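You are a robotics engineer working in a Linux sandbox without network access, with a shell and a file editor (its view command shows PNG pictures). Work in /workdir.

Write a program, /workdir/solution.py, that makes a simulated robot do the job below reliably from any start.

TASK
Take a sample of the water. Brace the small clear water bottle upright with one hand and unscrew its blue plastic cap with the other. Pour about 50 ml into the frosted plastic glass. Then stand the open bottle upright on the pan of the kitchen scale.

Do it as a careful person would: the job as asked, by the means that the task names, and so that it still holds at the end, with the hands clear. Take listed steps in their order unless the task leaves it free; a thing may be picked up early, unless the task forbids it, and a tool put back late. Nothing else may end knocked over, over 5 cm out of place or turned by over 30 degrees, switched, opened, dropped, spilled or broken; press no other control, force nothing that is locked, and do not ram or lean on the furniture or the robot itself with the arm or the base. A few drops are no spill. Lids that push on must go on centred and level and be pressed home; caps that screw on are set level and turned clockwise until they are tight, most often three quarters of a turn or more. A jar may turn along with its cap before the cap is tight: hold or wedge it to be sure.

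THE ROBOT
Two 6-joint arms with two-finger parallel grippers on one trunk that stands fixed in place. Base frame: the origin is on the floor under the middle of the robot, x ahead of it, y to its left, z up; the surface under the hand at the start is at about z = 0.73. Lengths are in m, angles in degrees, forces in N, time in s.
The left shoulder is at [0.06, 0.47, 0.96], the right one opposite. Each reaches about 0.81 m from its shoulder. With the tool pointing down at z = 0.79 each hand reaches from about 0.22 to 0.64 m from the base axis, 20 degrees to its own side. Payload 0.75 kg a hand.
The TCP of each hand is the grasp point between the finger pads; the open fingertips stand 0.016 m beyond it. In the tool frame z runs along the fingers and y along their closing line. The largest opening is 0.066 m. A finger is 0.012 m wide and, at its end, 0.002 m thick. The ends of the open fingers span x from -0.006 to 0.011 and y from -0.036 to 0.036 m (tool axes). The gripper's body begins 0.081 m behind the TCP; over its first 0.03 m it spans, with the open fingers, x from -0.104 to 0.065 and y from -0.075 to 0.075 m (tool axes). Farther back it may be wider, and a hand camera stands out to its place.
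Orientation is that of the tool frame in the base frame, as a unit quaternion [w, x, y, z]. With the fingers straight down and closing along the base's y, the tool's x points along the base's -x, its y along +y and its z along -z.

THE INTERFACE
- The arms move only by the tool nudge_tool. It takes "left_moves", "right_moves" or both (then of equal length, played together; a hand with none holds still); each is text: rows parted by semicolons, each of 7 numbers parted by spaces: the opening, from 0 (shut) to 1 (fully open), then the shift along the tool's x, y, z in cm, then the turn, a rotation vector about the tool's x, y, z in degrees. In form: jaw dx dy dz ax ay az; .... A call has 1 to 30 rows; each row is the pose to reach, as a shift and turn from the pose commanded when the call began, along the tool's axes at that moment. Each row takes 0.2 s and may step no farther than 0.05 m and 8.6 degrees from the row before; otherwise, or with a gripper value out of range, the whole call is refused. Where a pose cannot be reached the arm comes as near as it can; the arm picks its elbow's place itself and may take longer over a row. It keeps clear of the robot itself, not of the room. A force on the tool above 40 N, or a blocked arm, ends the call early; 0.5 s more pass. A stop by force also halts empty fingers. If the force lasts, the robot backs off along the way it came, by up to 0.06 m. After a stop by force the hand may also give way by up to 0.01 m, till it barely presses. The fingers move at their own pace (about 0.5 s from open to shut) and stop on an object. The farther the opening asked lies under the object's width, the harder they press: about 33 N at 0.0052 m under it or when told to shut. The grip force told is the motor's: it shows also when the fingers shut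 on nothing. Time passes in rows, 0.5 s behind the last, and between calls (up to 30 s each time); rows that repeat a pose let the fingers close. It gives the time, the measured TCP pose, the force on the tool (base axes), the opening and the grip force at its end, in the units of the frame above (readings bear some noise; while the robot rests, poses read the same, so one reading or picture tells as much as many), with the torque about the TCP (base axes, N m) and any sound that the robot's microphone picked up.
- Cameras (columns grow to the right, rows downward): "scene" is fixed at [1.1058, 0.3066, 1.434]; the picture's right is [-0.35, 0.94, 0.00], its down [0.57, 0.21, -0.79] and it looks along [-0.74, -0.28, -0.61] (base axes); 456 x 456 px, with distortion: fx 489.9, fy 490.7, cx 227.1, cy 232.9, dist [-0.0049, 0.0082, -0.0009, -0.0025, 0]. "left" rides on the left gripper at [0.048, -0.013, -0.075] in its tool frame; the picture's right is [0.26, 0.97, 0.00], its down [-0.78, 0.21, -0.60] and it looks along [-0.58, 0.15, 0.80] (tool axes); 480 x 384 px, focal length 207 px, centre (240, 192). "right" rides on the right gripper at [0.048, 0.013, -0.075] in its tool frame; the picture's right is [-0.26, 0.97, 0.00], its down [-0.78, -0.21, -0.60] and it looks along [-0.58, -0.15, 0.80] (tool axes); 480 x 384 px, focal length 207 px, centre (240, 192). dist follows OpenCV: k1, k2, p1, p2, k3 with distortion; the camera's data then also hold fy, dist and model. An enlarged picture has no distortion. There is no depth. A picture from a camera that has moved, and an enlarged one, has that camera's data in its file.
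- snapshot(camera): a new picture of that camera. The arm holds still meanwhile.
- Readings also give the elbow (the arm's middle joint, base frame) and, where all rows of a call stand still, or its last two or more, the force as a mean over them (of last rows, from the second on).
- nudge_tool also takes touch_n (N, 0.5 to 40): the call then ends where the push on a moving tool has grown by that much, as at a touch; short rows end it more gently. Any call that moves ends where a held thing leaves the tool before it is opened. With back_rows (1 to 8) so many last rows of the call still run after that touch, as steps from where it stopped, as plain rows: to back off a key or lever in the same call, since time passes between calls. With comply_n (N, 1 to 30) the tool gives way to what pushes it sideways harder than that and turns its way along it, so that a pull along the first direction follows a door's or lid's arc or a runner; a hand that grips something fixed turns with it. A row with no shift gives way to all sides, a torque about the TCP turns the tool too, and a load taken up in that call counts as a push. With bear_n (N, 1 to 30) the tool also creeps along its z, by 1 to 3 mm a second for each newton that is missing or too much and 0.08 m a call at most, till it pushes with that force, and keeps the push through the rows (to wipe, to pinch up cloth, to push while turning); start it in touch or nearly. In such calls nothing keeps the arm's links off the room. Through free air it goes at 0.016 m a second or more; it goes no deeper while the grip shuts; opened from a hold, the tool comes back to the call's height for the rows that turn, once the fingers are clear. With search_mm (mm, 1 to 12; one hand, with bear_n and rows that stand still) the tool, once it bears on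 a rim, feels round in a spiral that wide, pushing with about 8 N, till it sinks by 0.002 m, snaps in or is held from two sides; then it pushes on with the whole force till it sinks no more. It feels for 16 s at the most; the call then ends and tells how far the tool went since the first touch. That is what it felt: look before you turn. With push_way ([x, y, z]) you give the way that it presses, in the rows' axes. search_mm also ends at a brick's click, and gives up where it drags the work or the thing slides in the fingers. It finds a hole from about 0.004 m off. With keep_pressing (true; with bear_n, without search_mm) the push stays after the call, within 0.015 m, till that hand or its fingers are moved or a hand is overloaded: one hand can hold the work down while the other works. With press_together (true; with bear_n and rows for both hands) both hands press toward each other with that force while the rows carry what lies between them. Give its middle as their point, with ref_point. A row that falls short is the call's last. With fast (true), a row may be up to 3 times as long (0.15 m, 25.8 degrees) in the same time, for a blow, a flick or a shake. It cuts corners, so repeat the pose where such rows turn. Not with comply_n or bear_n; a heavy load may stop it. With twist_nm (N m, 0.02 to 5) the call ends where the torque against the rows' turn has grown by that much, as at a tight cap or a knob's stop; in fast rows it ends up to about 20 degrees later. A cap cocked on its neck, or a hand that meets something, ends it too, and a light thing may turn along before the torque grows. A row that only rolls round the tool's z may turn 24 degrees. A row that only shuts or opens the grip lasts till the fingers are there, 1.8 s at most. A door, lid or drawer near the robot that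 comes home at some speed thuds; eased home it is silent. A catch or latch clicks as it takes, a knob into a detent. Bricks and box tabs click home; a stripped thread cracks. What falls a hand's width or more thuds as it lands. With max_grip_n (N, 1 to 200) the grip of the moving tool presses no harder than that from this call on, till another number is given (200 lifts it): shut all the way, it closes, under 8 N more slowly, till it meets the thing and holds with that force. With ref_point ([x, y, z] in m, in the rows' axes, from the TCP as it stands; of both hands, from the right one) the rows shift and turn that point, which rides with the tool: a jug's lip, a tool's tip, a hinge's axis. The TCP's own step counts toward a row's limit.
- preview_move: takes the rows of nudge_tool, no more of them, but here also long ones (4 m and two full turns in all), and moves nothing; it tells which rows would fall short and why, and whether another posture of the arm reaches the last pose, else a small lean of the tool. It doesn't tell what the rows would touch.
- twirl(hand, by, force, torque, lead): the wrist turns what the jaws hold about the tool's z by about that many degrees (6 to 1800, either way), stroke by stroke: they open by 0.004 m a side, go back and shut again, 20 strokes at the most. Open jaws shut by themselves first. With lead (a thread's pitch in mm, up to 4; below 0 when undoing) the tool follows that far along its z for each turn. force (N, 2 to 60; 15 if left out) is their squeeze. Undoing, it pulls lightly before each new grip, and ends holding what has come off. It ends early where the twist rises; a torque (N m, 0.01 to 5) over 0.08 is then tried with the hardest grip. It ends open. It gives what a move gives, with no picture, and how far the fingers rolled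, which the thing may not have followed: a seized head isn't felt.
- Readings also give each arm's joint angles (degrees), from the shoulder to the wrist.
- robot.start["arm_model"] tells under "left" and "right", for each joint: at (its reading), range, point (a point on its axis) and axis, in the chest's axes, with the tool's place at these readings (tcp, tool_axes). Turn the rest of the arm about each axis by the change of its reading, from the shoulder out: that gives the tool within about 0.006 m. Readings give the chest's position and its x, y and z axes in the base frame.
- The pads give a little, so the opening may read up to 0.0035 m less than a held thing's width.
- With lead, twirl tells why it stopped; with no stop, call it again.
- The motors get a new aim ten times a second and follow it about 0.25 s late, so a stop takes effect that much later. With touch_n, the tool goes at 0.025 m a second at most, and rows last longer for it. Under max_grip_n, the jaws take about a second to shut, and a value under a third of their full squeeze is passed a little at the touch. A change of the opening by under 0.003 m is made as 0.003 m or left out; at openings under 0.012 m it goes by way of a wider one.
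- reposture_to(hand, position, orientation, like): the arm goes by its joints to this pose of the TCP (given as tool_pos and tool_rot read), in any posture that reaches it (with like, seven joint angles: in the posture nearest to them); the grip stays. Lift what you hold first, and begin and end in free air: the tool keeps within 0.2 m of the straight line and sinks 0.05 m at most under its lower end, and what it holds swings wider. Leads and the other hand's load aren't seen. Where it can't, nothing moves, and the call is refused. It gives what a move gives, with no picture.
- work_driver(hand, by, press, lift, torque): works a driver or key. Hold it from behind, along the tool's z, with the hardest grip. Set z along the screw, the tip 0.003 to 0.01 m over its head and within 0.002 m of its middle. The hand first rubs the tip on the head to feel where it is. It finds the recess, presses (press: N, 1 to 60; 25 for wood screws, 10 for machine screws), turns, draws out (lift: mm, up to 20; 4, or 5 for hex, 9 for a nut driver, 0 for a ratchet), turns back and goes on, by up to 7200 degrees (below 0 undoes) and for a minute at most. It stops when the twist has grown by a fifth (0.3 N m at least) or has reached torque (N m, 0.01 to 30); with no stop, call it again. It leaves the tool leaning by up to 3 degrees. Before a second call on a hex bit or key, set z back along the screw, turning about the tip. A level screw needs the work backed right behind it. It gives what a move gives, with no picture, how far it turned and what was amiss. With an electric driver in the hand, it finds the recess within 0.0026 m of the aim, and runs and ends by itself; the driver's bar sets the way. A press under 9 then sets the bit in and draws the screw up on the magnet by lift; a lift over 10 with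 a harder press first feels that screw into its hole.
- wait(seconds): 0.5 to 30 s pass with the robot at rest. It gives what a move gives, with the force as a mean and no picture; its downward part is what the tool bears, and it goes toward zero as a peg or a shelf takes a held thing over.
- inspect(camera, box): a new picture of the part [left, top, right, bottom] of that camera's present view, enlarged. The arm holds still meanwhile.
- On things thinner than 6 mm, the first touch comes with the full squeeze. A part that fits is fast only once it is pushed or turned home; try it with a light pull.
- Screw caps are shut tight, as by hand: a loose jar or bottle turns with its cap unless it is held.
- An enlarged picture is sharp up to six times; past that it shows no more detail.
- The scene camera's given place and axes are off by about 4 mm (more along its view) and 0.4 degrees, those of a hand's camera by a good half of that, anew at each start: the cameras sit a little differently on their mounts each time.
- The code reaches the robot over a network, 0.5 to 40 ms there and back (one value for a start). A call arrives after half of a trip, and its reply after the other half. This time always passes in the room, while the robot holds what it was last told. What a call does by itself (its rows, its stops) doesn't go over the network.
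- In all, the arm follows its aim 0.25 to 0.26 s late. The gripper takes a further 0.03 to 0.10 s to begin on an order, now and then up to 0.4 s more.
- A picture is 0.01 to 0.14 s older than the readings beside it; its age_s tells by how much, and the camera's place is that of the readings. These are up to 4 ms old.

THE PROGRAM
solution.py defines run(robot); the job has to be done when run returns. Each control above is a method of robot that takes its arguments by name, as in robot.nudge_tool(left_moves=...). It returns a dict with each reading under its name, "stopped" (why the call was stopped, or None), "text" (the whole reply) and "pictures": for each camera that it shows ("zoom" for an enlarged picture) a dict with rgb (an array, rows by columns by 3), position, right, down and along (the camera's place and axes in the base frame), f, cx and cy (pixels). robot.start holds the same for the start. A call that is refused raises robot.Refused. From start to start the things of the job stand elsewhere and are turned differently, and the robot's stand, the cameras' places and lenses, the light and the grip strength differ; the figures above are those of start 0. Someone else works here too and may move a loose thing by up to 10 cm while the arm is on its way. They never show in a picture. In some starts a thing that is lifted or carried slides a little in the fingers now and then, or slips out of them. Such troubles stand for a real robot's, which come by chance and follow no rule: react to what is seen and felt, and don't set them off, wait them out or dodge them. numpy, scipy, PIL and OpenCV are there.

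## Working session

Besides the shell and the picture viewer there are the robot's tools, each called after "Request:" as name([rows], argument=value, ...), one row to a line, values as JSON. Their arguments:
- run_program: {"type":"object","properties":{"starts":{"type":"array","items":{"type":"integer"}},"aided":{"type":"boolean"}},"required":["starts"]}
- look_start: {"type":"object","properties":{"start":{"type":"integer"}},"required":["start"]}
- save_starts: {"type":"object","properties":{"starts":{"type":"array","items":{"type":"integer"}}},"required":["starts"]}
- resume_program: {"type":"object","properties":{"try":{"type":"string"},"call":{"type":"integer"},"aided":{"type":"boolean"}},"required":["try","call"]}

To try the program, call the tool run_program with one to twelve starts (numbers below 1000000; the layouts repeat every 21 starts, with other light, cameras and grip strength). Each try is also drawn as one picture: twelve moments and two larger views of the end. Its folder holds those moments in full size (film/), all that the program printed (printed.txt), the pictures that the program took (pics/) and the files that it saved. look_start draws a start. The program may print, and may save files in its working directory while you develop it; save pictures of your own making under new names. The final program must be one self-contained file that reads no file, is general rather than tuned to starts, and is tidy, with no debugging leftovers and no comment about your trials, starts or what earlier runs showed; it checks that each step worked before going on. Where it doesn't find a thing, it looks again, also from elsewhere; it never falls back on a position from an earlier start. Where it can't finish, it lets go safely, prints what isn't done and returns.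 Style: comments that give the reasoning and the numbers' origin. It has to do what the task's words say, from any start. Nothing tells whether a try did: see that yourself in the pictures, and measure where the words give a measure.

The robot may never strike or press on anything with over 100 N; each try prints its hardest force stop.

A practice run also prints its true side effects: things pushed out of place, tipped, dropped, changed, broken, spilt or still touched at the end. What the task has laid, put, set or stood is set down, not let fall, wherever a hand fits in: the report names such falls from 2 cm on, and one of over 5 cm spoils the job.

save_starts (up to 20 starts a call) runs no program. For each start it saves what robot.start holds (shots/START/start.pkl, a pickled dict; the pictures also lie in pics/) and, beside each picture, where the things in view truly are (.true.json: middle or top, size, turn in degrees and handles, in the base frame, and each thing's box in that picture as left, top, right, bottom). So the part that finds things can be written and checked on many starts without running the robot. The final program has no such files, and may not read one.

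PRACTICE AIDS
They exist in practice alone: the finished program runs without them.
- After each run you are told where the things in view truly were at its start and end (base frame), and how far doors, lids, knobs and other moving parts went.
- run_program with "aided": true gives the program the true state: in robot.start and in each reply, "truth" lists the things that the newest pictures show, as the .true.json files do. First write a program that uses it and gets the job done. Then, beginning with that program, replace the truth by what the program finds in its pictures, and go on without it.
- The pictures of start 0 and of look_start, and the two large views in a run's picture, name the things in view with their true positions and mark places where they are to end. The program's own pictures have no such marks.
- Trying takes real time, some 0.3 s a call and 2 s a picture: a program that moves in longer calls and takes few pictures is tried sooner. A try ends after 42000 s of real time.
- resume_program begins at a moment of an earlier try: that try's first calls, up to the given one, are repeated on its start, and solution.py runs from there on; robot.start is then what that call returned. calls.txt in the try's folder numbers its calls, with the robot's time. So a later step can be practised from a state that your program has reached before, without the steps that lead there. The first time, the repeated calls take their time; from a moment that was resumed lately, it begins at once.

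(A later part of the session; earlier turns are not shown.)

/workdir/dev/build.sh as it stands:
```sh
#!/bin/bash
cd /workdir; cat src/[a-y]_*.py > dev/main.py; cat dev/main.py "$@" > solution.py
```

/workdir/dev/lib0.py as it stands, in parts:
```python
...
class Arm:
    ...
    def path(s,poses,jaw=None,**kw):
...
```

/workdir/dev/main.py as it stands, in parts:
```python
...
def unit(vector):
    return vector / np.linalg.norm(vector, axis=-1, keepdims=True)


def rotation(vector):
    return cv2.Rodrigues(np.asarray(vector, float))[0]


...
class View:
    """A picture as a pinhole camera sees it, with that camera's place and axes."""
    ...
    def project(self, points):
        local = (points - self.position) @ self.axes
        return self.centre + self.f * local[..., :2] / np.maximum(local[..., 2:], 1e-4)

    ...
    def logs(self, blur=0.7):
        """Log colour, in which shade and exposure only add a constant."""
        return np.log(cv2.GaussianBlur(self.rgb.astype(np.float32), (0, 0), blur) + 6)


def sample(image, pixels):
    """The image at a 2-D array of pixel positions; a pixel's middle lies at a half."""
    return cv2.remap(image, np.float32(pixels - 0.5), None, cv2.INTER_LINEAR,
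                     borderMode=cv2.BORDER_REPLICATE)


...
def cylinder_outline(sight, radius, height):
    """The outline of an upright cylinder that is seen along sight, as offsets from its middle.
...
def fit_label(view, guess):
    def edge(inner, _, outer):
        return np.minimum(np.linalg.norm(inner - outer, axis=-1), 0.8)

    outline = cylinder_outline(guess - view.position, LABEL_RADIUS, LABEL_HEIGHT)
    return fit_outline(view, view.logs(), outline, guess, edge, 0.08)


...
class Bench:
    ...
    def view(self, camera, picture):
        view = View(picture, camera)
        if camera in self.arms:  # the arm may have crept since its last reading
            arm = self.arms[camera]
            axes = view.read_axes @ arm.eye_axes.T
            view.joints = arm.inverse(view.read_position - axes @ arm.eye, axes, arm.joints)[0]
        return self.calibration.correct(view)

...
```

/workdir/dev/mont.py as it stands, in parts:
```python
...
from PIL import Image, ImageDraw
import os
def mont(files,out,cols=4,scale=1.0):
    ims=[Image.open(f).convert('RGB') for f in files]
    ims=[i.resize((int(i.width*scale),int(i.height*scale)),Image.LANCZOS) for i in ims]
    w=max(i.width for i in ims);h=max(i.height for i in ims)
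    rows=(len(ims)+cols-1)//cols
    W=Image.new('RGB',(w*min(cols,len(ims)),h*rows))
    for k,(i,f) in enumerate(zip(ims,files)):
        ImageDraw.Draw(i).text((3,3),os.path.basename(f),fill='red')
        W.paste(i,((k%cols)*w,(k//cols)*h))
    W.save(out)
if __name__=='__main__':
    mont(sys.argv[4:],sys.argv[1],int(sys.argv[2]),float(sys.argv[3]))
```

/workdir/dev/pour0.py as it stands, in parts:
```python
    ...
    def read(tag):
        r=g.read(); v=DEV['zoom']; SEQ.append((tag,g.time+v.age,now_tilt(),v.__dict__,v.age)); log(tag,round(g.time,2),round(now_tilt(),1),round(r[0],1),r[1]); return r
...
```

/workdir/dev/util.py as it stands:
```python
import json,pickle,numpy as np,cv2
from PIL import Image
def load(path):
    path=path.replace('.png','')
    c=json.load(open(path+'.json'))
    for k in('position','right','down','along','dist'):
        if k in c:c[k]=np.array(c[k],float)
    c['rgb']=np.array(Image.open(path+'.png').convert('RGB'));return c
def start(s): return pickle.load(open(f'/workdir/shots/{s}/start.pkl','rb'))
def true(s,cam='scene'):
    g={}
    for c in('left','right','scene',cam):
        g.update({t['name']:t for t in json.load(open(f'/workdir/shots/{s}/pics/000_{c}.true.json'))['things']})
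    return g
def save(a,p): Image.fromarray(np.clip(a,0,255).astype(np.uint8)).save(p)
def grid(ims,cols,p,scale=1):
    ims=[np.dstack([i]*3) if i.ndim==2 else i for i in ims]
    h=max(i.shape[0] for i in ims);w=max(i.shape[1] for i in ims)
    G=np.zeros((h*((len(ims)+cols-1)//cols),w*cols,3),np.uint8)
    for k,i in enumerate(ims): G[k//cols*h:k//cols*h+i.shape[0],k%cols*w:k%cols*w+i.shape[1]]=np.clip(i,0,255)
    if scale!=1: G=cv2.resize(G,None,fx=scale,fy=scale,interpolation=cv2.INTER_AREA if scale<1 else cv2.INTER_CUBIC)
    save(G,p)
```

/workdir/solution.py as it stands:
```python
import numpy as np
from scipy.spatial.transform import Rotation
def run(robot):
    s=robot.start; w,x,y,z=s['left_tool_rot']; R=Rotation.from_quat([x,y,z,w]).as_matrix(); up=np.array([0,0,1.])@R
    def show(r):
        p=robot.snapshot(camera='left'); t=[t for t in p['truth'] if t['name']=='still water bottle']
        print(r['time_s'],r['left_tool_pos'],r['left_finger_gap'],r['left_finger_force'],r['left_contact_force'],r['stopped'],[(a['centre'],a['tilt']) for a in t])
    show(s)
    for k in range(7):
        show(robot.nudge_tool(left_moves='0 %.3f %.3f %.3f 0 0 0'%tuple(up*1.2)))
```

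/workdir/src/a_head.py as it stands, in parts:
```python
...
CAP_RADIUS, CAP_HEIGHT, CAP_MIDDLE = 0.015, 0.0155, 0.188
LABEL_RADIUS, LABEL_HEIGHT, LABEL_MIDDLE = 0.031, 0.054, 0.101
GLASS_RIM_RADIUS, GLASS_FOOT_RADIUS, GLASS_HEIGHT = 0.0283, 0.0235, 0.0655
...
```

```bash
cd /workdir; cat > dev/t14.py <<'E'
import sys,glob; sys.path.insert(0,'dev')
from util import *; from main import *
np.set_printoptions(suppress=True,precision=1,linewidth=200)
def mk(d):
    v=View.__new__(View); v.__dict__.update(d); return v
def local(v,pose):
    v=copy.copy(v); p,R=pose; v.position=(v.position-p)@R; v.axes=R.T@v.axes; return v
def print_of(view,blur):
    red=view.logs(0.5)[...,0]
    return np.clip(cv2.GaussianBlur(red,(0,0),blur)-cv2.GaussianBlur(red,(0,0),3*blur),-0.08,0.08)
class Hold:
    def __init__(self,view,foot,axis):
        self.middle=foot+LABEL_MIDDLE*axis; self.axis=axis; self.state=np.zeros(6)
        near=view.position-self.middle; near=unit(near-axis*(near@axis)); side=np.cross(axis,near)
        a,h=np.meshgrid(np.radians(np.arange(-50,51,1.5)),np.arange(-.024,.0221,.0008))
        self.points=LABEL_RADIUS*(np.cos(a)[...,None]*near+np.sin(a)[...,None]*side)+h[...,None]*axis
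        self.prints={b:sample(print_of(view,b),view.project(self.middle+self.points)) for b in(4,1.5)}
    def pixels(self,view,s): return view.project(self.middle+s[:3]+self.points@rotation(s[3:]).T)
    def update(self,view):
        for b in(4,1.5):
            im=print_of(view,b); ref=self.prints[b]
            def misses(s): return (sample(im,self.pixels(view,s))-ref).ravel()
            def like(s): return np.corrcoef(sample(im,self.pixels(view,s)).ravel(),ref.ravel())[0,1]
            if b==4: s=max((self.state+np.append(d*self.axis,[0,t,0]) for d in np.arange(-.04,.02,.0015) for t in(-.12,0,.12)),key=like)
            step=np.array([2e-4]*3+[6e-3]*3)
            s=least_squares(lambda s:np.append(misses(s),(s-self.state)/step*.004),s,jac=lambda s:np.vstack([np.column_stack([(misses(s+d)-misses(s-d))/(2*d.max()) for d in np.diag(step)]),np.diag(.004/step)]),x_scale=step,loss='soft_l1',f_scale=.02,max_nfev=15).x
        self.state=s
        return like(s)
if __name__=='__main__':
  ims=[]
  for run in sys.argv[1:]:
    V=[x for x in pickle.load(open(f'runs/{run}/views.pkl','rb')) if x[0]!='label']; H=None; print(run)
    for tag,d,pose,foot,axis,t in V:
        v=local(mk(d),pose)
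        if H is None: H=Hold(v,foot,axis); e0=(np.array(t['centre'])-pose[0])@pose[1]-foot-.096*axis
        t0=time.time(); c=H.update(v); s=H.state
        a=pose[1]@rotation(s[3:])@axis
        print(f'  {tag:8s} c={c:.2f}',s[:3]*1000,np.degrees(s[3:]),'tilt est %.1f true %s'%(np.degrees(np.arccos(min(1,a[2]))),t['tilt']),'%.2fs'%(time.time()-t0))
        if tag in('brace','back'):
            im=v.rgb.copy(); px=H.pixels(v,s)
            for q in np.vstack([px[0],px[-1],px[:,0],px[:,-1]]): cv2.circle(im,tuple(int(x) for x in q),1,(255,0,0),-1)
            ims.append(im)
    if run=='017_start1':
        for f in sorted(glob.glob('runs/018_start1/pics/*left.png')):
            w=copy.copy(v); w.rgb=load(f)['rgb']; c=H.update(w); print(f,round(c,2),H.state[:3]*1000,np.degrees(H.state[3:]))
        im=w.rgb.copy(); px=H.pixels(v,H.state)
        for q in np.vstack([px[0],px[-1],px[:,0],px[:,-1]]): cv2.circle(im,tuple(int(x) for x in q),1,(255,0,0),-1)
        ims.append(im)
  grid(ims,4,'dev/v.png')
E
python dev/t14.py 016_start8 017_start8 017_start0 017_start1
```

```text
016_start8
  brace    c=1.00 [ 0. -0.  0.] [-0.  0.  0.] tilt est 0.0 true 0 0.15s
  unscrew  c=0.90 [-0.1  0.1 -0.5] [0.1 1.1 0. ] tilt est 0.7 true 1 0.09s
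  carry    c=0.34 [-1.  -1.1 -0.9] [ 0.8 -2.8  0.7] tilt est 3.6 true 1 0.15s
  40       c=0.47 [-3.3 -1.5 -1.8] [ 1.7 -5.8  1.3] tilt est 36.7 true 40 0.13s
  back     c=0.49 [-2.1 -0.8 -0.8] [ 0.6 -2.1  0.5] tilt est 74.7 true 76 0.13s
  carry    c=0.33 [-1.9  1.1 -1.2] [-5.3 -4.7 -0.2] tilt est 4.4 true 0 0.13s
  carry    c=0.35 [-1.5  0.7 -1.3] [-5.3 -4.3 -0.2] tilt est 3.9 true 0 0.15s
017_start8
  brace    c=1.00 [-0.  0.  0.] [-0.  0. -0.] tilt est 0.0 true 0 0.11s
  unscrew  c=0.92 [0.  0.1 0.4] [ 0.1  0.7 -0. ] tilt est 0.4 true 0 0.10s
  carry    c=0.32 [-0.6 -1.3 -0.4] [ 2.3 -2.3  1. ] tilt est 3.1 true 1 0.13s
  40       c=0.47 [-1.9 -2.  -1.6] [ 3.1 -5.   2.1] tilt est 37.9 true 40 0.15s
  back     c=0.46 [-0.6 -0.6 -0.5] [ 0.5 -1.2  0.7] tilt est 70.1 true 70 0.13s
  carry    c=0.32 [-0.3  1.5 -1.9] [-8.8 -4.1 -0.4] tilt est 3.5 true 1 0.16s
  carry    c=0.30 [-1.3  0.8 -1.6] [-5.9 -5.7  0. ] tilt est 5.8 true 1 0.12s
017_start0
  brace    c=1.00 [-0. -0.  0.] [ 0. -0. -0.] tilt est 0.0 true 0 0.11s
  unscrew  c=0.97 [-0.  -0.1 -0.4] [-0.3  0.5 -0.5] tilt est 0.7 true 0 0.08s
  carry    c=0.20 [29.2 -0.1  2.8] [-0.2 -3.6 -1. ] tilt est 5.1 true 2 0.12s
  40       c=0.19 [14.9  0.7 -1.3] [-3.4 -8.  -3.7] tilt est 31.7 true 40 0.13s
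  back     c=0.62 [-0.7 -0.2 -0.4] [-0.5 -0.3  0. ] tilt est 73.9 true 74 0.10s
  carry    c=0.49 [-1.9 -0.4  0.1] [ 1.8 -2.7  0. ] tilt est 1.8 true 1 0.12s
  carry    c=0.61 [-0.9  0.3 -0.5] [-1.4 -2.1 -0.9] tilt est 1.9 true 1 0.15s
017_start1
  brace    c=1.00 [-0.  0. -0.] [-0. -0. -0.] tilt est 0.0 true 0 0.11s
  unscrew  c=0.96 [-0.4 -0.   0.4] [ 0.2 -0.2  0. ] tilt est 0.4 true 0 0.10s
runs/018_start1/pics/167_left.png 0.96 [-0.3 -0.   0.3] [0.4 0.  0.1]
runs/018_start1/pics/169_left.png 0.96 [-0.5 -0.   0.4] [ 0.3 -0.7  0.1]
runs/018_start1/pics/171_left.png 0.95 [-0.8 -0.   0.5] [ 0.2 -1.4  0.2]
runs/018_start1/pics/173_left.png 0.93 [-0.7  0.   0.4] [ 0.2 -1.4  0.2]
runs/018_start1/pics/175_left.png 0.93 [-0.7  0.   0.5] [ 0.2 -1.4  0.2]
runs/018_start1/pics/177_left.png 0.16 [-1.4 -0.  -1.7] [-1.3 -4.9  0.5]
runs/018_start1/pics/179_left.png 0.17 [-3.   0.4 -1.9] [-3.3 -7.3  0.5]
runs/018_start1/pics/181_left.png 0.16 [-2.3  0.4 -1.5] [-3.2 -6.8  0.4]
```

View /workdir/dev/v.png

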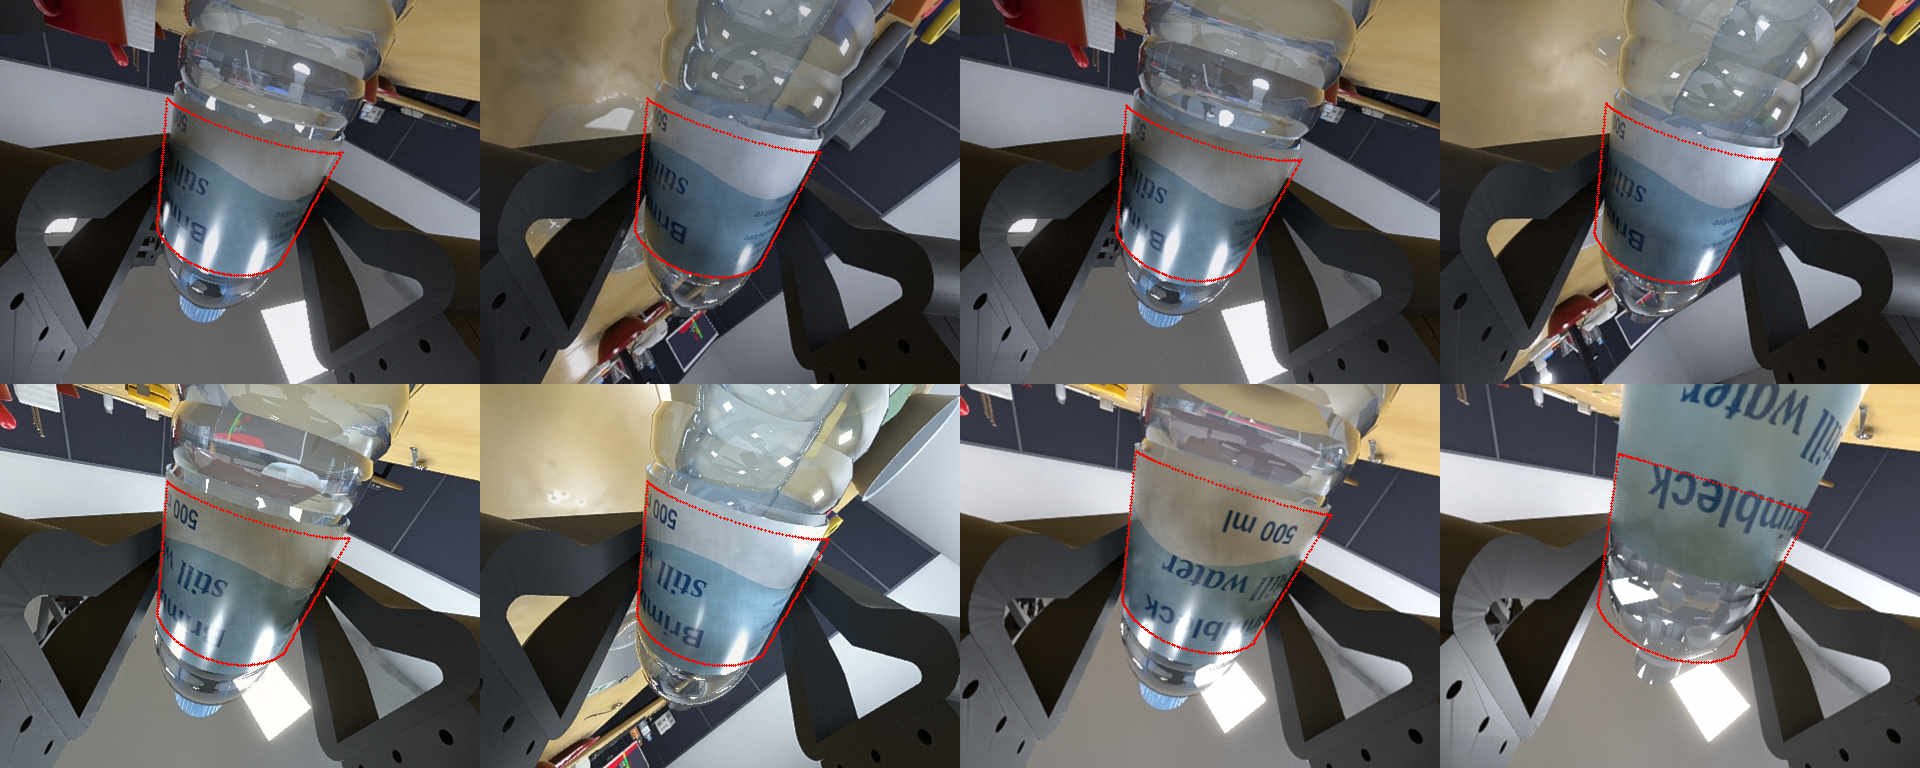

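```bash
cd /workdir; cat > /tmp/a.py <<'E'
import sys; sys.path.insert(0,'dev')
from t14 import *; import main
ims=[]
for run in('017_start8','017_start0','017_start1'):
    V=pickle.load(open(f'runs/{run}/views.pkl','rb'))
    tag,d,guess,r=V[0]; v=mk(d)
    for R in(.027,.028,.029,.030,.031):
        main.LABEL_RADIUS=R; p,s=main.fit_label(v,guess); print(run,R,(p-guess)@v.axes*1000,round(s,2))
    im=cv2.resize(v.rgb,None,fx=3,fy=3,interpolation=cv2.INTER_CUBIC)
    for q in v.project(guess+cylinder_outline(guess-v.position,.031,.054))[::3]*3: cv2.circle(im,tuple(int(x) for x in q),2,(255,0,0),-1)
    c=(v.project(guess)*3).astype(int); ims.append(im[max(0,c[1]-330):c[1]+330,c[0]-300:c[0]+300])
grid(ims,3,'dev/v.png')
E
python /tmp/a.py
```

```text
017_start8 0.027 [ -0.7   9.3 -17. ] 0.65
017_start8 0.028 [ 1.7  4.3 -5.5] 0.67
017_start8 0.029 [ 1.2  3.  -3.1] 0.67
017_start8 0.03 [ 0.8  1.6 -1. ] 0.65
017_start8 0.031 [0.3 0.4 0.9] 0.81
017_start0 0.027 [4.  0.4 2.7] 0.6
017_start0 0.028 [ -0.4   6.4 -11.6] 0.65
017_start0 0.029 [-0.6  2.3 -4.2] 0.62
017_start0 0.03 [-0.3  0.  -0.1] 0.71
017_start0 0.031 [-0.3 -1.7  3.1] 0.69
017_start1 0.027 [ 1.9  5.7 -6.3] 0.56
017_start1 0.028 [ 1.6  3.6 -2.9] 0.58
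017_start1 0.029 [-0.2  5.2 -7.2] 0.67
017_start1 0.03 [ 0.4  2.  -0.9] 0.77
017_start1 0.031 [0.6 0.5 2.2] 0.85
```

View /workdir/dev/v.png

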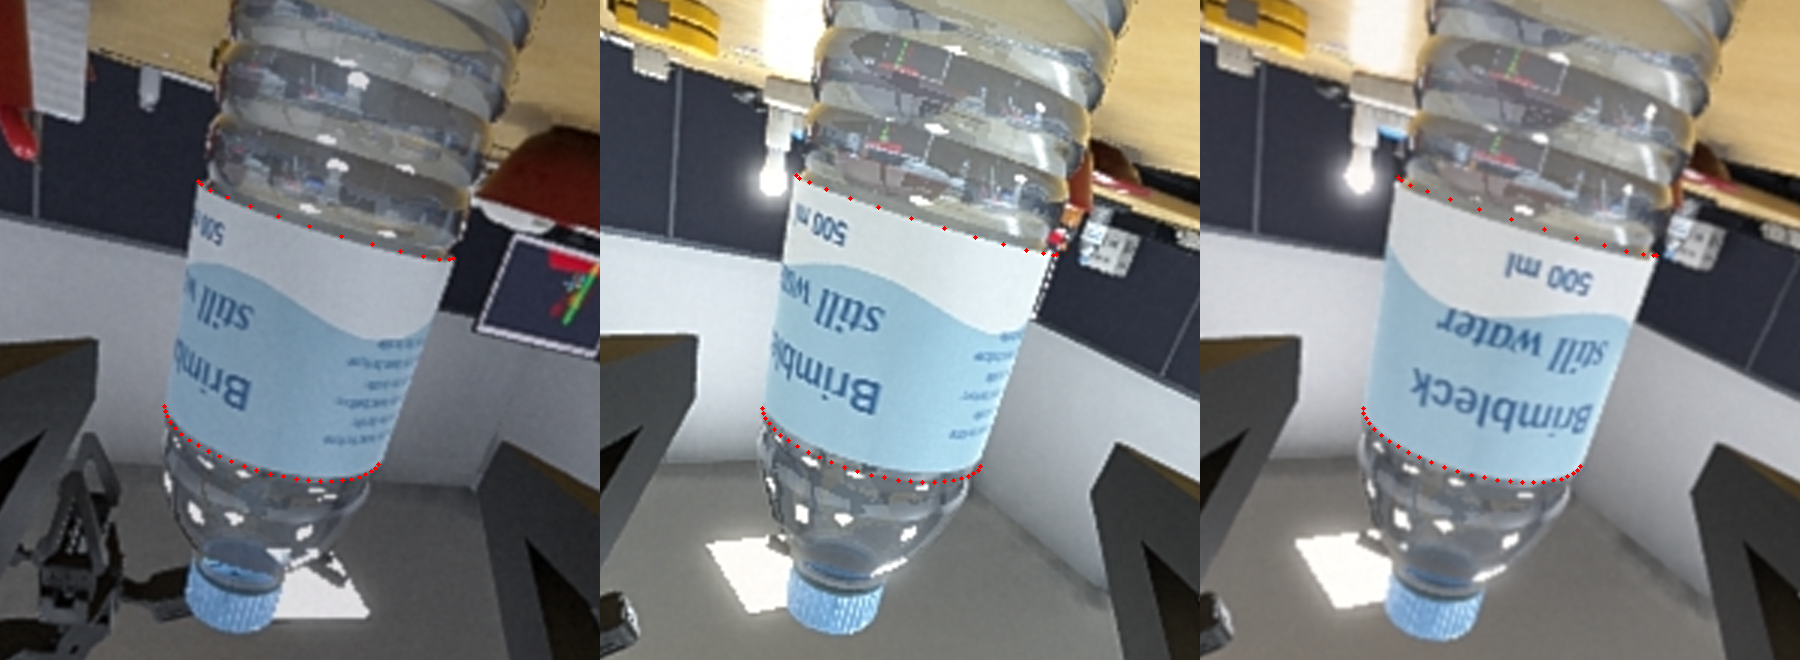

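```bash
cd /workdir; sed -i 's/LABEL_RADIUS, LABEL_HEIGHT, LABEL_MIDDLE = 0.031,/LABEL_RADIUS, LABEL_HEIGHT, LABEL_MIDDLE = 0.0306,/' src/a_head.py; dev/build.sh dev/wrap.py dev/pour0.py; python - <<'E'
s=open('dev/t14.py').read()
a=s.index('def print_of'); b=s.index("if __name__")
s=s[:a]+'''import os
MODE=os.environ.get('M','a')
class Hold:
    def __init__(self,view,foot,axis):
        self.middle=foot+LABEL_MIDDLE*axis; self.axis=axis; self.state=np.zeros(4)
        near=view.position-self.middle; near=unit(near-axis*(near@axis)); side=np.cross(axis,near)
        a,h=np.meshgrid(np.radians(np.arange(-42,43,1.0)),np.arange(-.025,.0241,.0005))
        self.points=LABEL_RADIUS*(np.cos(a)[...,None]*near+np.sin(a)[...,None]*side)+h[...,None]*axis
        self.prints={b:self.print_of(view,view.logs(),self.state,b) for b in(3,1.2)}
    def pixels(self,view,s): return view.project(self.middle+[s[0],0,s[1]]+self.points@(rotation([0,s[2],0])@rotation(s[3]*self.axis)).T)
    def print_of(self,view,logs,s,blur):
        px=self.pixels(view,s); L=sample(logs,px); red=L[...,0]
        seen=np.all((px>1)&(px<view.size-1),-1)
        if MODE=='a': f=red
        if MODE=='b': f=cv2.morphologyEx(red,cv2.MORPH_OPEN,np.ones((1,17),np.uint8))
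        if MODE=='c': f=red-L[...,2]
        if MODE=='d': f=red-.7*L[...,2]
        f=cv2.GaussianBlur(f,(0,0),blur)
        return np.tanh((f[2:]-2*f[1:-1]+f[:-2])*blur**2/.03 if os.environ.get('D') else (f[2:]-f[:-2])*blur/.08)*seen[1:-1]
    def update(self,view):
        logs=view.logs()
        for b in(3,1.2):
            ref=self.prints[b]
            def misses(s): return (self.print_of(view,logs,s,b)-ref).ravel()
            def like(s): return np.corrcoef(self.print_of(view,logs,s,b).ravel(),ref.ravel())[0,1]
            if b==3: s=max((self.state+[d,0,t,0] for d in np.arange(-.009,.04,.0015) for t in(-.12,0,.12)),key=like)
            step=np.array([2e-4]*2+[6e-3]*2)
            s=least_squares(misses,s,jac=lambda s:np.column_stack([(misses(s+d)-misses(s-d))/(2*d.max()) for d in np.diag(step)]),x_scale=step,loss='cauchy',f_scale=.3,max_nfev=15).x
        self.state=s
        return like(s)
'''+s[b:]
s=s.replace("rotation(s[3:])@axis","rotation([0,s[2],0])@axis").replace("s[:3]*1000,np.degrees(s[3:])","s[:2]*1000,np.degrees(s[2:])").replace("H.state[:3]*1000,np.degrees(H.state[3:])","H.state[:2]*1000,np.degrees(H.state[2:])")
s=s.replace("print(f'  {tag:8s} c=","tag in('brace','unscrew') or print(f'  {tag:8s} c=")
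open('dev/t14.py','w').write(s)
E
for m in a b c d; do M=$m python dev/t14.py 017_start8 017_start0 017_start1 | sed 's/runs.018_start1.pics.//; s/tilt est//' | cut -c1-62 > /tmp/$m.txt; done; paste /tmp/a.txt /tmp/b.txt; paste /tmp/c.txt /tmp/d.txt
```

```text
017_start8	017_start8
  carry    c=0.48 [-0.1  0.8] [ 0.1 -0.7]  0.7 true 1 0.30s	  carry    c=0.62 [1.8 0.1] [2.  0.1]  1.3 true 1 0.20s
  40       c=0.41 [-2.4 -0.6] [-5.1  1.7]  36.6 true 40 0.25s	  40       c=0.55 [ 3.1 -1.5] [2.9 2.7]  42.1 true 40 0.22s
  back     c=0.59 [-0.2 -0.3] [-0.5  1.1]  70.2 true 70 0.27s	  back     c=0.65 [ 0.9 -0.5] [0.8 3.2]  71.1 true 70 0.23s
  carry    c=0.56 [0.7 0.1] [0.1 1. ]  0.9 true 1 0.23s	  carry    c=0.65 [ 3.6 -1.1] [3.1 2.5]  3.8 true 1 0.22s
  carry    c=0.57 [1.3 0.1] [0.4 1.1]  0.3 true 1 0.25s	  carry    c=0.66 [2.3 0. ] [2.  1.8]  1.9 true 1 0.25s
017_start0	017_start0
  carry    c=0.48 [-0. -0.] [0. 0.]  1.4 true 2 0.12s	  carry    c=0.61 [-0.8 -0.3] [-1.   0.4]  2.4 true 2 0.21s
  40       c=0.59 [-1.5 -0.2] [-1.7  2.1]  38.4 true 40 0.25s	  40       c=0.69 [-0.7 -1. ] [-1.2  2.4]  38.7 true 40 0.20s
  back     c=0.72 [-0.9 -0.4] [-0.8  0.8]  73.6 true 74 0.24s	  back     c=0.73 [-0.5 -0.9] [-0.6  0.9]  73.7 true 74 0.17s
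  carry    c=0.70 [-0.3 -0.3] [-0.5  1.1]  0.6 true 1 0.23s	  carry    c=0.72 [-0.1 -0.4] [-0.3  0. ]  0.7 true 1 0.19s
  carry    c=0.74 [-0.2 -0.3] [-0.5  1.1]  0.6 true 1 0.24s	  carry    c=0.77 [-1.2 -0.1] [-2.1  0. ]  1.9 true 1 0.25s
017_start1	017_start1
167_left.png 0.97 [-0.  0.] [0. 0.]	167_left.png 0.96 [-0.  0.] [0. 0.]
169_left.png 0.96 [-0.  0.] [-0.  0.]	169_left.png 0.96 [-0.  0.] [0. 0.]
171_left.png 0.92 [-0.  0.] [-0.  0.]	171_left.png 0.92 [-0.  0.] [0. 0.]
173_left.png 0.9 [-0.  0.] [-0.  0.]	173_left.png 0.92 [0. 0.] [-0.  0.]
175_left.png 0.9 [0. 0.] [-0.  0.]	175_left.png 0.91 [-0.  0.] [-0.  0.]
177_left.png 0.23 [20.9 -2.1] [3.8 2.7]	177_left.png 0.29 [22.  -0.4] [ 5.8 -0.5]
179_left.png 0.22 [21.8 -2.5] [5.3 3.3]	179_left.png 0.31 [22.7 -0.5] [7.4 0.2]
181_left.png 0.2 [21.3 -2.1] [4.3 3.5]	181_left.png 0.34 [20.6 -1.2] [3.  0.6]
017_start8	017_start8
  carry    c=0.57 [-0.  0.] [-0.  0.]  0.8 true 1 0.11s	  carry    c=0.49 [-0.  0.] [0. 0.]  0.8 true 1 0.13s
  40       c=0.57 [-0.  0.] [-0.  0.]  40.0 true 40 0.11s	  40       c=0.53 [-0.  0.] [-0.  0.]  40.0 true 40 0.14s
  back     c=0.63 [-0.  0.] [-0.  0.]  70.5 true 70 0.10s	  back     c=0.65 [-0.  0.] [-0. -0.]  70.5 true 70 0.10s
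  carry    c=0.60 [0. 0.] [-0.  0.]  0.8 true 1 0.11s	  carry    c=0.57 [-0.  0.] [-0. -0.]  0.8 true 1 0.10s
  carry    c=0.73 [0.  0.7] [-1.   1.4]  1.1 true 1 0.19s	  carry    c=0.70 [0.5 0.5] [-0.5  1.3]  0.6 true 1 0.22s
017_start0	017_start0
  carry    c=0.68 [-1.5  0.1] [-1.5  1.3]  2.9 true 2 0.26s	  carry    c=0.68 [-1.2 -0.1] [-1.4  1.8]  2.8 true 2 0.22s
  40       c=0.70 [-2.1  0. ] [-2.2  2.1]  38.0 true 40 0.23s	  40       c=0.75 [-2.2  0.1] [-2.4  2.2]  37.9 true 40 0.21s
  back     c=0.77 [-1.7 -0.2] [-1.7  0.9]  72.9 true 74 0.24s	  back     c=0.81 [-1.5 -0.2] [-1.5  0.9]  73.0 true 74 0.23s
  carry    c=0.75 [-0.6 -0.1] [-0.8  1.2]  0.3 true 1 0.19s	  carry    c=0.76 [-0.7 -0.1] [-1.   1.3]  0.2 true 1 0.37s
  carry    c=0.78 [-0.4 -0.1] [-0.6  1.1]  0.7 true 1 0.30s	  carry    c=0.82 [-0.6 -0. ] [-1.   1.2]  0.9 true 1 0.24s
017_start1	017_start1
167_left.png 0.98 [-0.  0.] [0. 0.]	167_left.png 0.98 [-0.  0.] [0. 0.]
169_left.png 0.97 [-0.  0.] [0. 0.]	169_left.png 0.97 [-0.  0.] [0. 0.]
171_left.png 0.92 [-0.  0.] [0. 0.]	171_left.png 0.93 [-0.  0.] [-0.  0.]
173_left.png 0.91 [-0.  0.] [-0.  0.]	173_left.png 0.92 [0. 0.] [-0.  0.]
175_left.png 0.91 [-0.  0.] [-0.  0.]	175_left.png 0.92 [0. 0.] [-0.  0.]
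177_left.png 0.33 [16.1 -1.7] [-5.   3.9]	177_left.png 0.34 [16.1 -1.5] [-5.2 -0.2]
179_left.png 0.33 [15.8 -1.7] [-5.8  4.4]	179_left.png 0.34 [16.1 -1.7] [-5.4  0.5]
181_left.png 0.33 [16.  -1.7] [-5.4  4.4]	181_left.png 0.34 [16.3 -1.7] [-5.1  0.9]
```

```bash
cd /workdir && wc -l src/*.py dev/*.py && cat src/a_head.py src/c_arm.py
```

```text
    86 src/a_head.py
   246 src/b_see.py
   201 src/c_arm.py
   145 src/d_cal.py
   219 src/e_bench.py
    51 src/f_water.py
   372 src/g_job.py
     6 dev/ed.py
    84 dev/lib0.py
   121 dev/lib1.py
  1320 dev/main.py
    15 dev/mont.py
    34 dev/pour0.py
    18 dev/summ.py
    20 dev/t1.py
    19 dev/t10.py
    13 dev/t11.py
    15 dev/t12.py
    19 dev/t13.py
    58 dev/t14.py
    16 dev/t2.py
    34 dev/t3.py
    66 dev/t4.py
    15 dev/t5.py
    15 dev/t6.py
    22 dev/t7.py
    22 dev/t8.py
    12 dev/t9.py
    22 dev/util.py
    74 dev/wrap.py
  3360 total
"""Take a water sample: open the bottle, pour 50 ml into the glass, stand the bottle on the scale.

The left hand braces, pours and sets down, because only it reaches both the glass and the scale.
The right hand unscrews the cap and then lends its camera to watch the water rise. Lengths are in
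m, volumes in ml, and angles in degrees except for joint angles and rotation vectors (radians).
"""
import collections
import copy
import itertools
import time

import cv2
import numpy as np
from scipy.optimize import least_squares
from scipy.spatial import cKDTree
from scipy.spatial.transform import Rotation

SAMPLE_ML = 50.0
TABLE = 0.73
UP = np.array([0.0, 0.0, 1.0])

# Sizes of the things, measured on the things themselves; heights count from each one's foot.
BOTTLE_RADIUS, BOTTLE_HEIGHT, MOUTH_RADIUS = 0.031, 0.192, 0.012
CAP_RADIUS, CAP_HEIGHT, CAP_MIDDLE = 0.015, 0.0155, 0.188
LABEL_RADIUS, LABEL_HEIGHT, LABEL_MIDDLE = 0.0306, 0.054, 0.101
GLASS_RIM_RADIUS, GLASS_FOOT_RADIUS, GLASS_HEIGHT = 0.0283, 0.0235, 0.0655
SCALE_WIDTH, SCALE_LENGTH, SCALE_HEIGHT = 0.17, 0.22, 0.018
PAN_SHIFT = 0.018  # the pan's middle lies this far from the scale's, away from the display

# The level at which each thing is sighted: the cap's middle, the glass's rim, the scale's top.
LEVEL = {"cap": TABLE + CAP_MIDDLE, "glass": TABLE + GLASS_HEIGHT, "scale": TABLE + SCALE_HEIGHT}

# Middle and half size of the stretch of table that the hands can reach.
REACH_MIDDLE, REACH_HALF = np.array([0.5, 0.0]), np.array([0.33, 0.55])


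class Unfinished(Exception):
    """A step failed for good."""


# ---------------------------------------------------------------------------------- geometry

def unit(vector):
    return vector / np.linalg.norm(vector, axis=-1, keepdims=True)


def rotation(vector):
    return cv2.Rodrigues(np.asarray(vector, float))[0]


def rotation_vector(matrix):
    return Rotation.from_matrix(matrix).as_rotvec()


def heading(azimuth):
    """The level unit vector that points this many degrees left of straight ahead."""
    return np.array([np.cos(np.radians(azimuth)), np.sin(np.radians(azimuth)), 0.0])


def azimuth_of(vector):
    return np.degrees(np.arctan2(vector[1], vector[0]))


def tool_axes(azimuth, pitch):
    """A tool that points along a heading, pitched down, with its closing line level."""
    y = heading(azimuth + 90)
    z = heading(azimuth) * np.cos(np.radians(pitch)) - UP * np.sin(np.radians(pitch))
    return np.column_stack([np.cross(y, z), y, z])


def ring(radius, height=0.0, count=48):
    angles = np.linspace(0, 2 * np.pi, count, endpoint=False)
    return np.column_stack([radius * np.cos(angles), radius * np.sin(angles), np.full(count, height)])


def level_grid(middle, half, height, cell):
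    """Points on a level plane, indexed [along x, along y]."""
    half = np.broadcast_to(half, 2)
    x, y = (np.arange(middle[i] - half[i], middle[i] + half[i], cell) for i in (0, 1))
    return np.stack(np.broadcast_arrays(x[:, None], y[None, :], height), axis=-1)


def gap_on_table(a, b):
    return np.linalg.norm((a - b)[..., :2], axis=-1)


# ---------------------------------------------------------------------------------- the arms

JOINTS = [0, 1, 3, 4, 5, 6]  # the third of the seven joints told is a dummy
WRIST_PITCH = 4

# Friction holds a joint till its command is this far ahead (half the width of its dead band).
# These are the low ends of what the readings show, since too much would overshoot.
DEAD_BAND = np.radians([0.1, 0.9, 0.35, 0.15, 0.2, 0.15])
SAG = np.radians([0.0, -1.2, 0.0, 0.0, 0.0, 0.0])  # the middle of that band under the arm's weight
STILL = np.radians(0.12)  # a joint that is to move less than this keeps its side of the band


class Interrupted(Unfinished):
    """A move was stopped, or cannot be made from here."""


class Arm:
    """One arm, commanded in true poses: the readings' errors and the joints' lag are made up for."""

    def __init__(self, bench, side):
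        self.bench, self.side = bench, side
        start = bench.robot.start
        model, chest = start["arm_model"][side], np.array(start["chest position"])
        self.zero, self.limits = np.radians(model["at"])[JOINTS], np.radians(model["range"])[JOINTS]
        self.pivots, self.spins = np.array(model["point"])[JOINTS] + chest, unit(np.array(model["axis"])[JOINTS])
        self.tcp = np.array(model["tcp"]) + chest
        self.tool = Rotation.from_matrix(np.transpose(model["tool_axes"])).as_matrix()
        self.shoulder = self.pivots[1]
        self.error = np.zeros(len(ARM_SPREAD))  # kept up to date by Calibration
        self.read(start)
        self.aim, self.sag, self.way = self.joints, SAG.copy(), np.zeros(6)
        self.commanded, self.opening = None, 1.0
        view, (place, axes) = View(start["pictures"][side]), self.chain(self.joints)[:2]
        self.eye, self.eye_axes = (view.position - place) @ axes, axes.T @ view.axes

    def read(self, reply):
        """Take in the readings. The joints are told to 0.1 degree only; the pose refines them."""
        w, x, y, z = reply[self.side + "_tool_rot"]
        self.joints = self.inverse(np.array(reply[self.side + "_tool_pos"]),
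                                   Rotation.from_quat([x, y, z, w]).as_matrix(),
                                   np.radians(reply[self.side + "_joint angles"])[JOINTS])[0]
        self.gap = reply[self.side + "_finger_gap"]

    def chain(self, joints, error=None):
        """The tool's place and axes, and each joint's axis and pivot: as read, or with an error."""
        turn, shift = np.eye(3), np.zeros(3)
        if error is not None:
            joints, turn = joints + error[:6], rotation([error[6], error[7], 0])
            shift = self.shoulder - turn @ self.shoulder + error[8:11]
        spins, pivots = np.empty((6, 3)), np.empty((6, 3))
        for i in range(6):
            spins[i], pivots[i] = turn @ self.spins[i], turn @ self.pivots[i] + shift
            turn = turn @ rotation(self.spins[i] * (joints[i] - self.zero[i]))
            shift = pivots[i] - turn @ self.pivots[i]
        return turn @ self.tcp + shift, turn @ self.tool, spins, pivots

    def inverse(self, place, axes, joints, error=None):
        """Joints for a pose by damped least squares, and what is left over (a radian as 0.2 m)."""
        for _ in range(40):
            at, turned, spins, pivots = self.chain(joints, error)
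            miss = np.append(place - at, 0.2 * cv2.Rodrigues(axes @ turned.T)[0])
            if np.linalg.norm(miss) < 3e-5:
                break
            jacobian = np.vstack([np.cross(spins, at - pivots).T, 0.2 * spins.T])
            step = jacobian.T @ np.linalg.solve(jacobian @ jacobian.T + 2e-5 * np.eye(6), miss)
            joints = np.clip(joints + step * min(1.0, 0.4 / np.abs(step).max()), *self.limits.T)
        return joints, np.linalg.norm(miss)

    def pose(self, joints=None):
        """The tool's true place and axes, now or at given joints."""
        return self.chain(self.joints if joints is None else joints, self.error)[:2]

    def bearing(self, point):
        return azimuth_of(point - self.shoulder)

    def posture(self, point, wrist_pitch, roll=0.0):
        """Rough joints for reaching toward a point, to start a search from."""
        return np.radians([self.bearing(point) * np.sign(self.spins[0, 2]), 25, 95, 0, wrist_pitch,
                           roll * np.sign(self.spins[5] @ self.tool[:, 2])])

    def from_above(self, place, pitch=90.0, roll=0.0, spare=0.0):
        """Joints that point the tool down and outward at a place, the wrist rolled left; or None."""
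        path = self.solve([(place, tool_axes(self.bearing(place), pitch))], self.posture(place, 60), spare)
        if path is None:
            return None
        _, axes, spins, _ = self.chain(path[0])
        return np.append(path[0][:5], np.radians(roll) * -np.sign(spins[5] @ axes[:, 2]))

    def solve(self, poses, seed=None, spare=0.0):
        """Joints for a row of true poses, or None unless all can be followed in one posture.

        The robot drops rows where the wrist or the elbow is nearly straight, so both keep 12
        degrees from that; spare adds to the margins when a plan has to allow for corrections.
        """
        joints, path = self.aim if seed is None else seed, []
        bent = np.sign(joints[WRIST_PITCH])
        for place, axes in poses:
            joints, miss = self.inverse(place, axes, joints, self.error)
            room = np.degrees(np.minimum(joints - self.limits[:, 0], self.limits[:, 1] - joints))
            if (miss > 5e-4 or room.min() < 3 + spare / 2 or room[2] < 12 + spare
                    or np.degrees(joints[WRIST_PITCH]) * bent < 12 + spare):
                return None
            path.append(joints)
        return path

    def play(self, path, free=True):
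        """Go through these joint angles, one to a row, with the command ahead by each joint's lag.

        Only a move in free air tells of that lag; what one in touch misses by is left alone.
        """
        if self.commanded is None:
            self.swing(self.joints)
        began, steady, steps, pose = self.joints, self.joints if free else self.aim, [], self.commanded
        for joints in path:
            moving = np.abs(joints - steady) > STILL
            self.way = np.where(moving, np.sign(joints - steady), self.way)
            steady = np.where(moving, joints, steady)
            # Crossing the dead band lengthens a row, which may step 0.05 m and 8.6 degrees at most.
            steps += between(pose, self.chain(joints + self.sag + self.way * DEAD_BAND)[:2], 0.048, 8.3)
            pose = steps[-1]
        self.aim = path[-1]
        for first in range(0, len(steps), 30):
            self.send(steps[first:first + 30])
        # What a joint has missed by shows its sag, if it has moved or is yet to start moving.
        miss = self.aim - self.joints
        telling = (miss * self.way > 0) | ((self.joints - began) * self.way > STILL)
        self.sag = np.clip(self.sag + 0.8 * miss * telling * free, SAG - 0.06, SAG + 0.06)

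    def send(self, poses, **options):
        origin, frame = self.commanded
        rows = [[self.opening, *(100 * (place - origin) @ frame), *np.degrees(rotation_vector(frame.T @ axes))]
                for place, axes in poses]
        text = "; ".join(" ".join(f"{value:.3f}" for value in row) for row in rows)
        reply = self.bench.call("nudge_tool", **{self.side + "_moves": text}, **options)
        self.commanded = poses[-1]
        astray = np.linalg.norm(self.chain(self.joints)[0] - self.commanded[0]) > 0.06
        if reply["stopped"] or astray:
            self.commanded, self.aim = None, self.joints
            raise Interrupted(f"the {self.side} arm stopped: {reply['stopped'] or 'it fell short'}")

    def swing(self, joints):
        """Go by the joints, through a straight wrist if need be; this also resets the command."""
        place, axes = self.chain(joints + self.sag)[:2]
        x, y, z, w = Rotation.from_matrix(axes).as_quat().tolist()
        reply = self.bench.call("reposture_to", hand=self.side, position=place.tolist(), orientation=[w, x, y, z],
                                like=np.insert(np.degrees(joints), 2, 0.0).tolist())
        if reply["stopped"]:
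            self.commanded, self.aim = None, self.joints
            raise Interrupted(f"the {self.side} arm stopped: {reply['stopped']}")
        self.commanded, self.aim, self.way = (place, axes), joints, np.zeros(6)

    def follow(self, poses, hold=1, free=True):
        path = self.solve(poses)
        if path is None:
            raise Interrupted(f"the {self.side} arm cannot reach {np.round(poses[-1][0], 2)}")
        self.play(path + path[-1:] * hold, free)

    def move(self, place, axes=None, step=0.025, turn=6.0, free=True):
        """Go straight to a true pose, by at most step and turn in each row of 0.2 s."""
        start = self.pose(self.aim)
        self.follow(between(start, (place, start[1] if axes is None else axes), step, turn), free=free)

    def shift(self, offset, step=0.025, free=True):
        self.move(self.pose(self.aim)[0] + offset, step=step, free=free)

    def glide(self, joints):
        """Go by the joints without changing posture, which takes the tool round the shoulder."""
        count = int(np.degrees(np.abs(joints - self.aim) * [2.2, 2.2, 1.6, 1, 1, 1]).max() / 7) + 1
        self.play(list(np.linspace(self.aim, joints, count + 1)[1:]) + [joints])

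    def off_aim(self):
        return self.pose()[0] - self.pose(self.aim)[0]

    def settle(self, within=0.0012):
        """Repeat the aim till the joints have come to it."""
        for _ in range(6):
            if np.linalg.norm(self.off_aim()) < within and np.abs(self.joints - self.aim).max() < 0.012:
                return
            self.play([self.aim] * 2)

    def fingers(self, opening, rows, **options):
        """Move the fingers with the arm's command left as it is."""
        if self.commanded is None:
            self.swing(self.joints)
        self.opening = opening
        self.send([self.commanded] * rows, **options)

    def grip(self, force):
        self.fingers(0.0, 8, max_grip_n=force)  # that takes 1 s under a force limit, and may begin 0.5 s late

    def release(self):
        self.fingers(1.0, 5)


def between(start, end, step, turn):
    """Poses along the straight way from one pose to another, the last one included."""
    shift, spin = end[0] - start[0], rotation_vector(end[1] @ start[1].T)
    count = int(max(np.linalg.norm(shift) / step, np.degrees(np.linalg.norm(spin)) / turn)) + 1
    return [(start[0] + shift * k / count, rotation(spin * k / count) @ start[1]) for k in range(1, count + 1)]
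```

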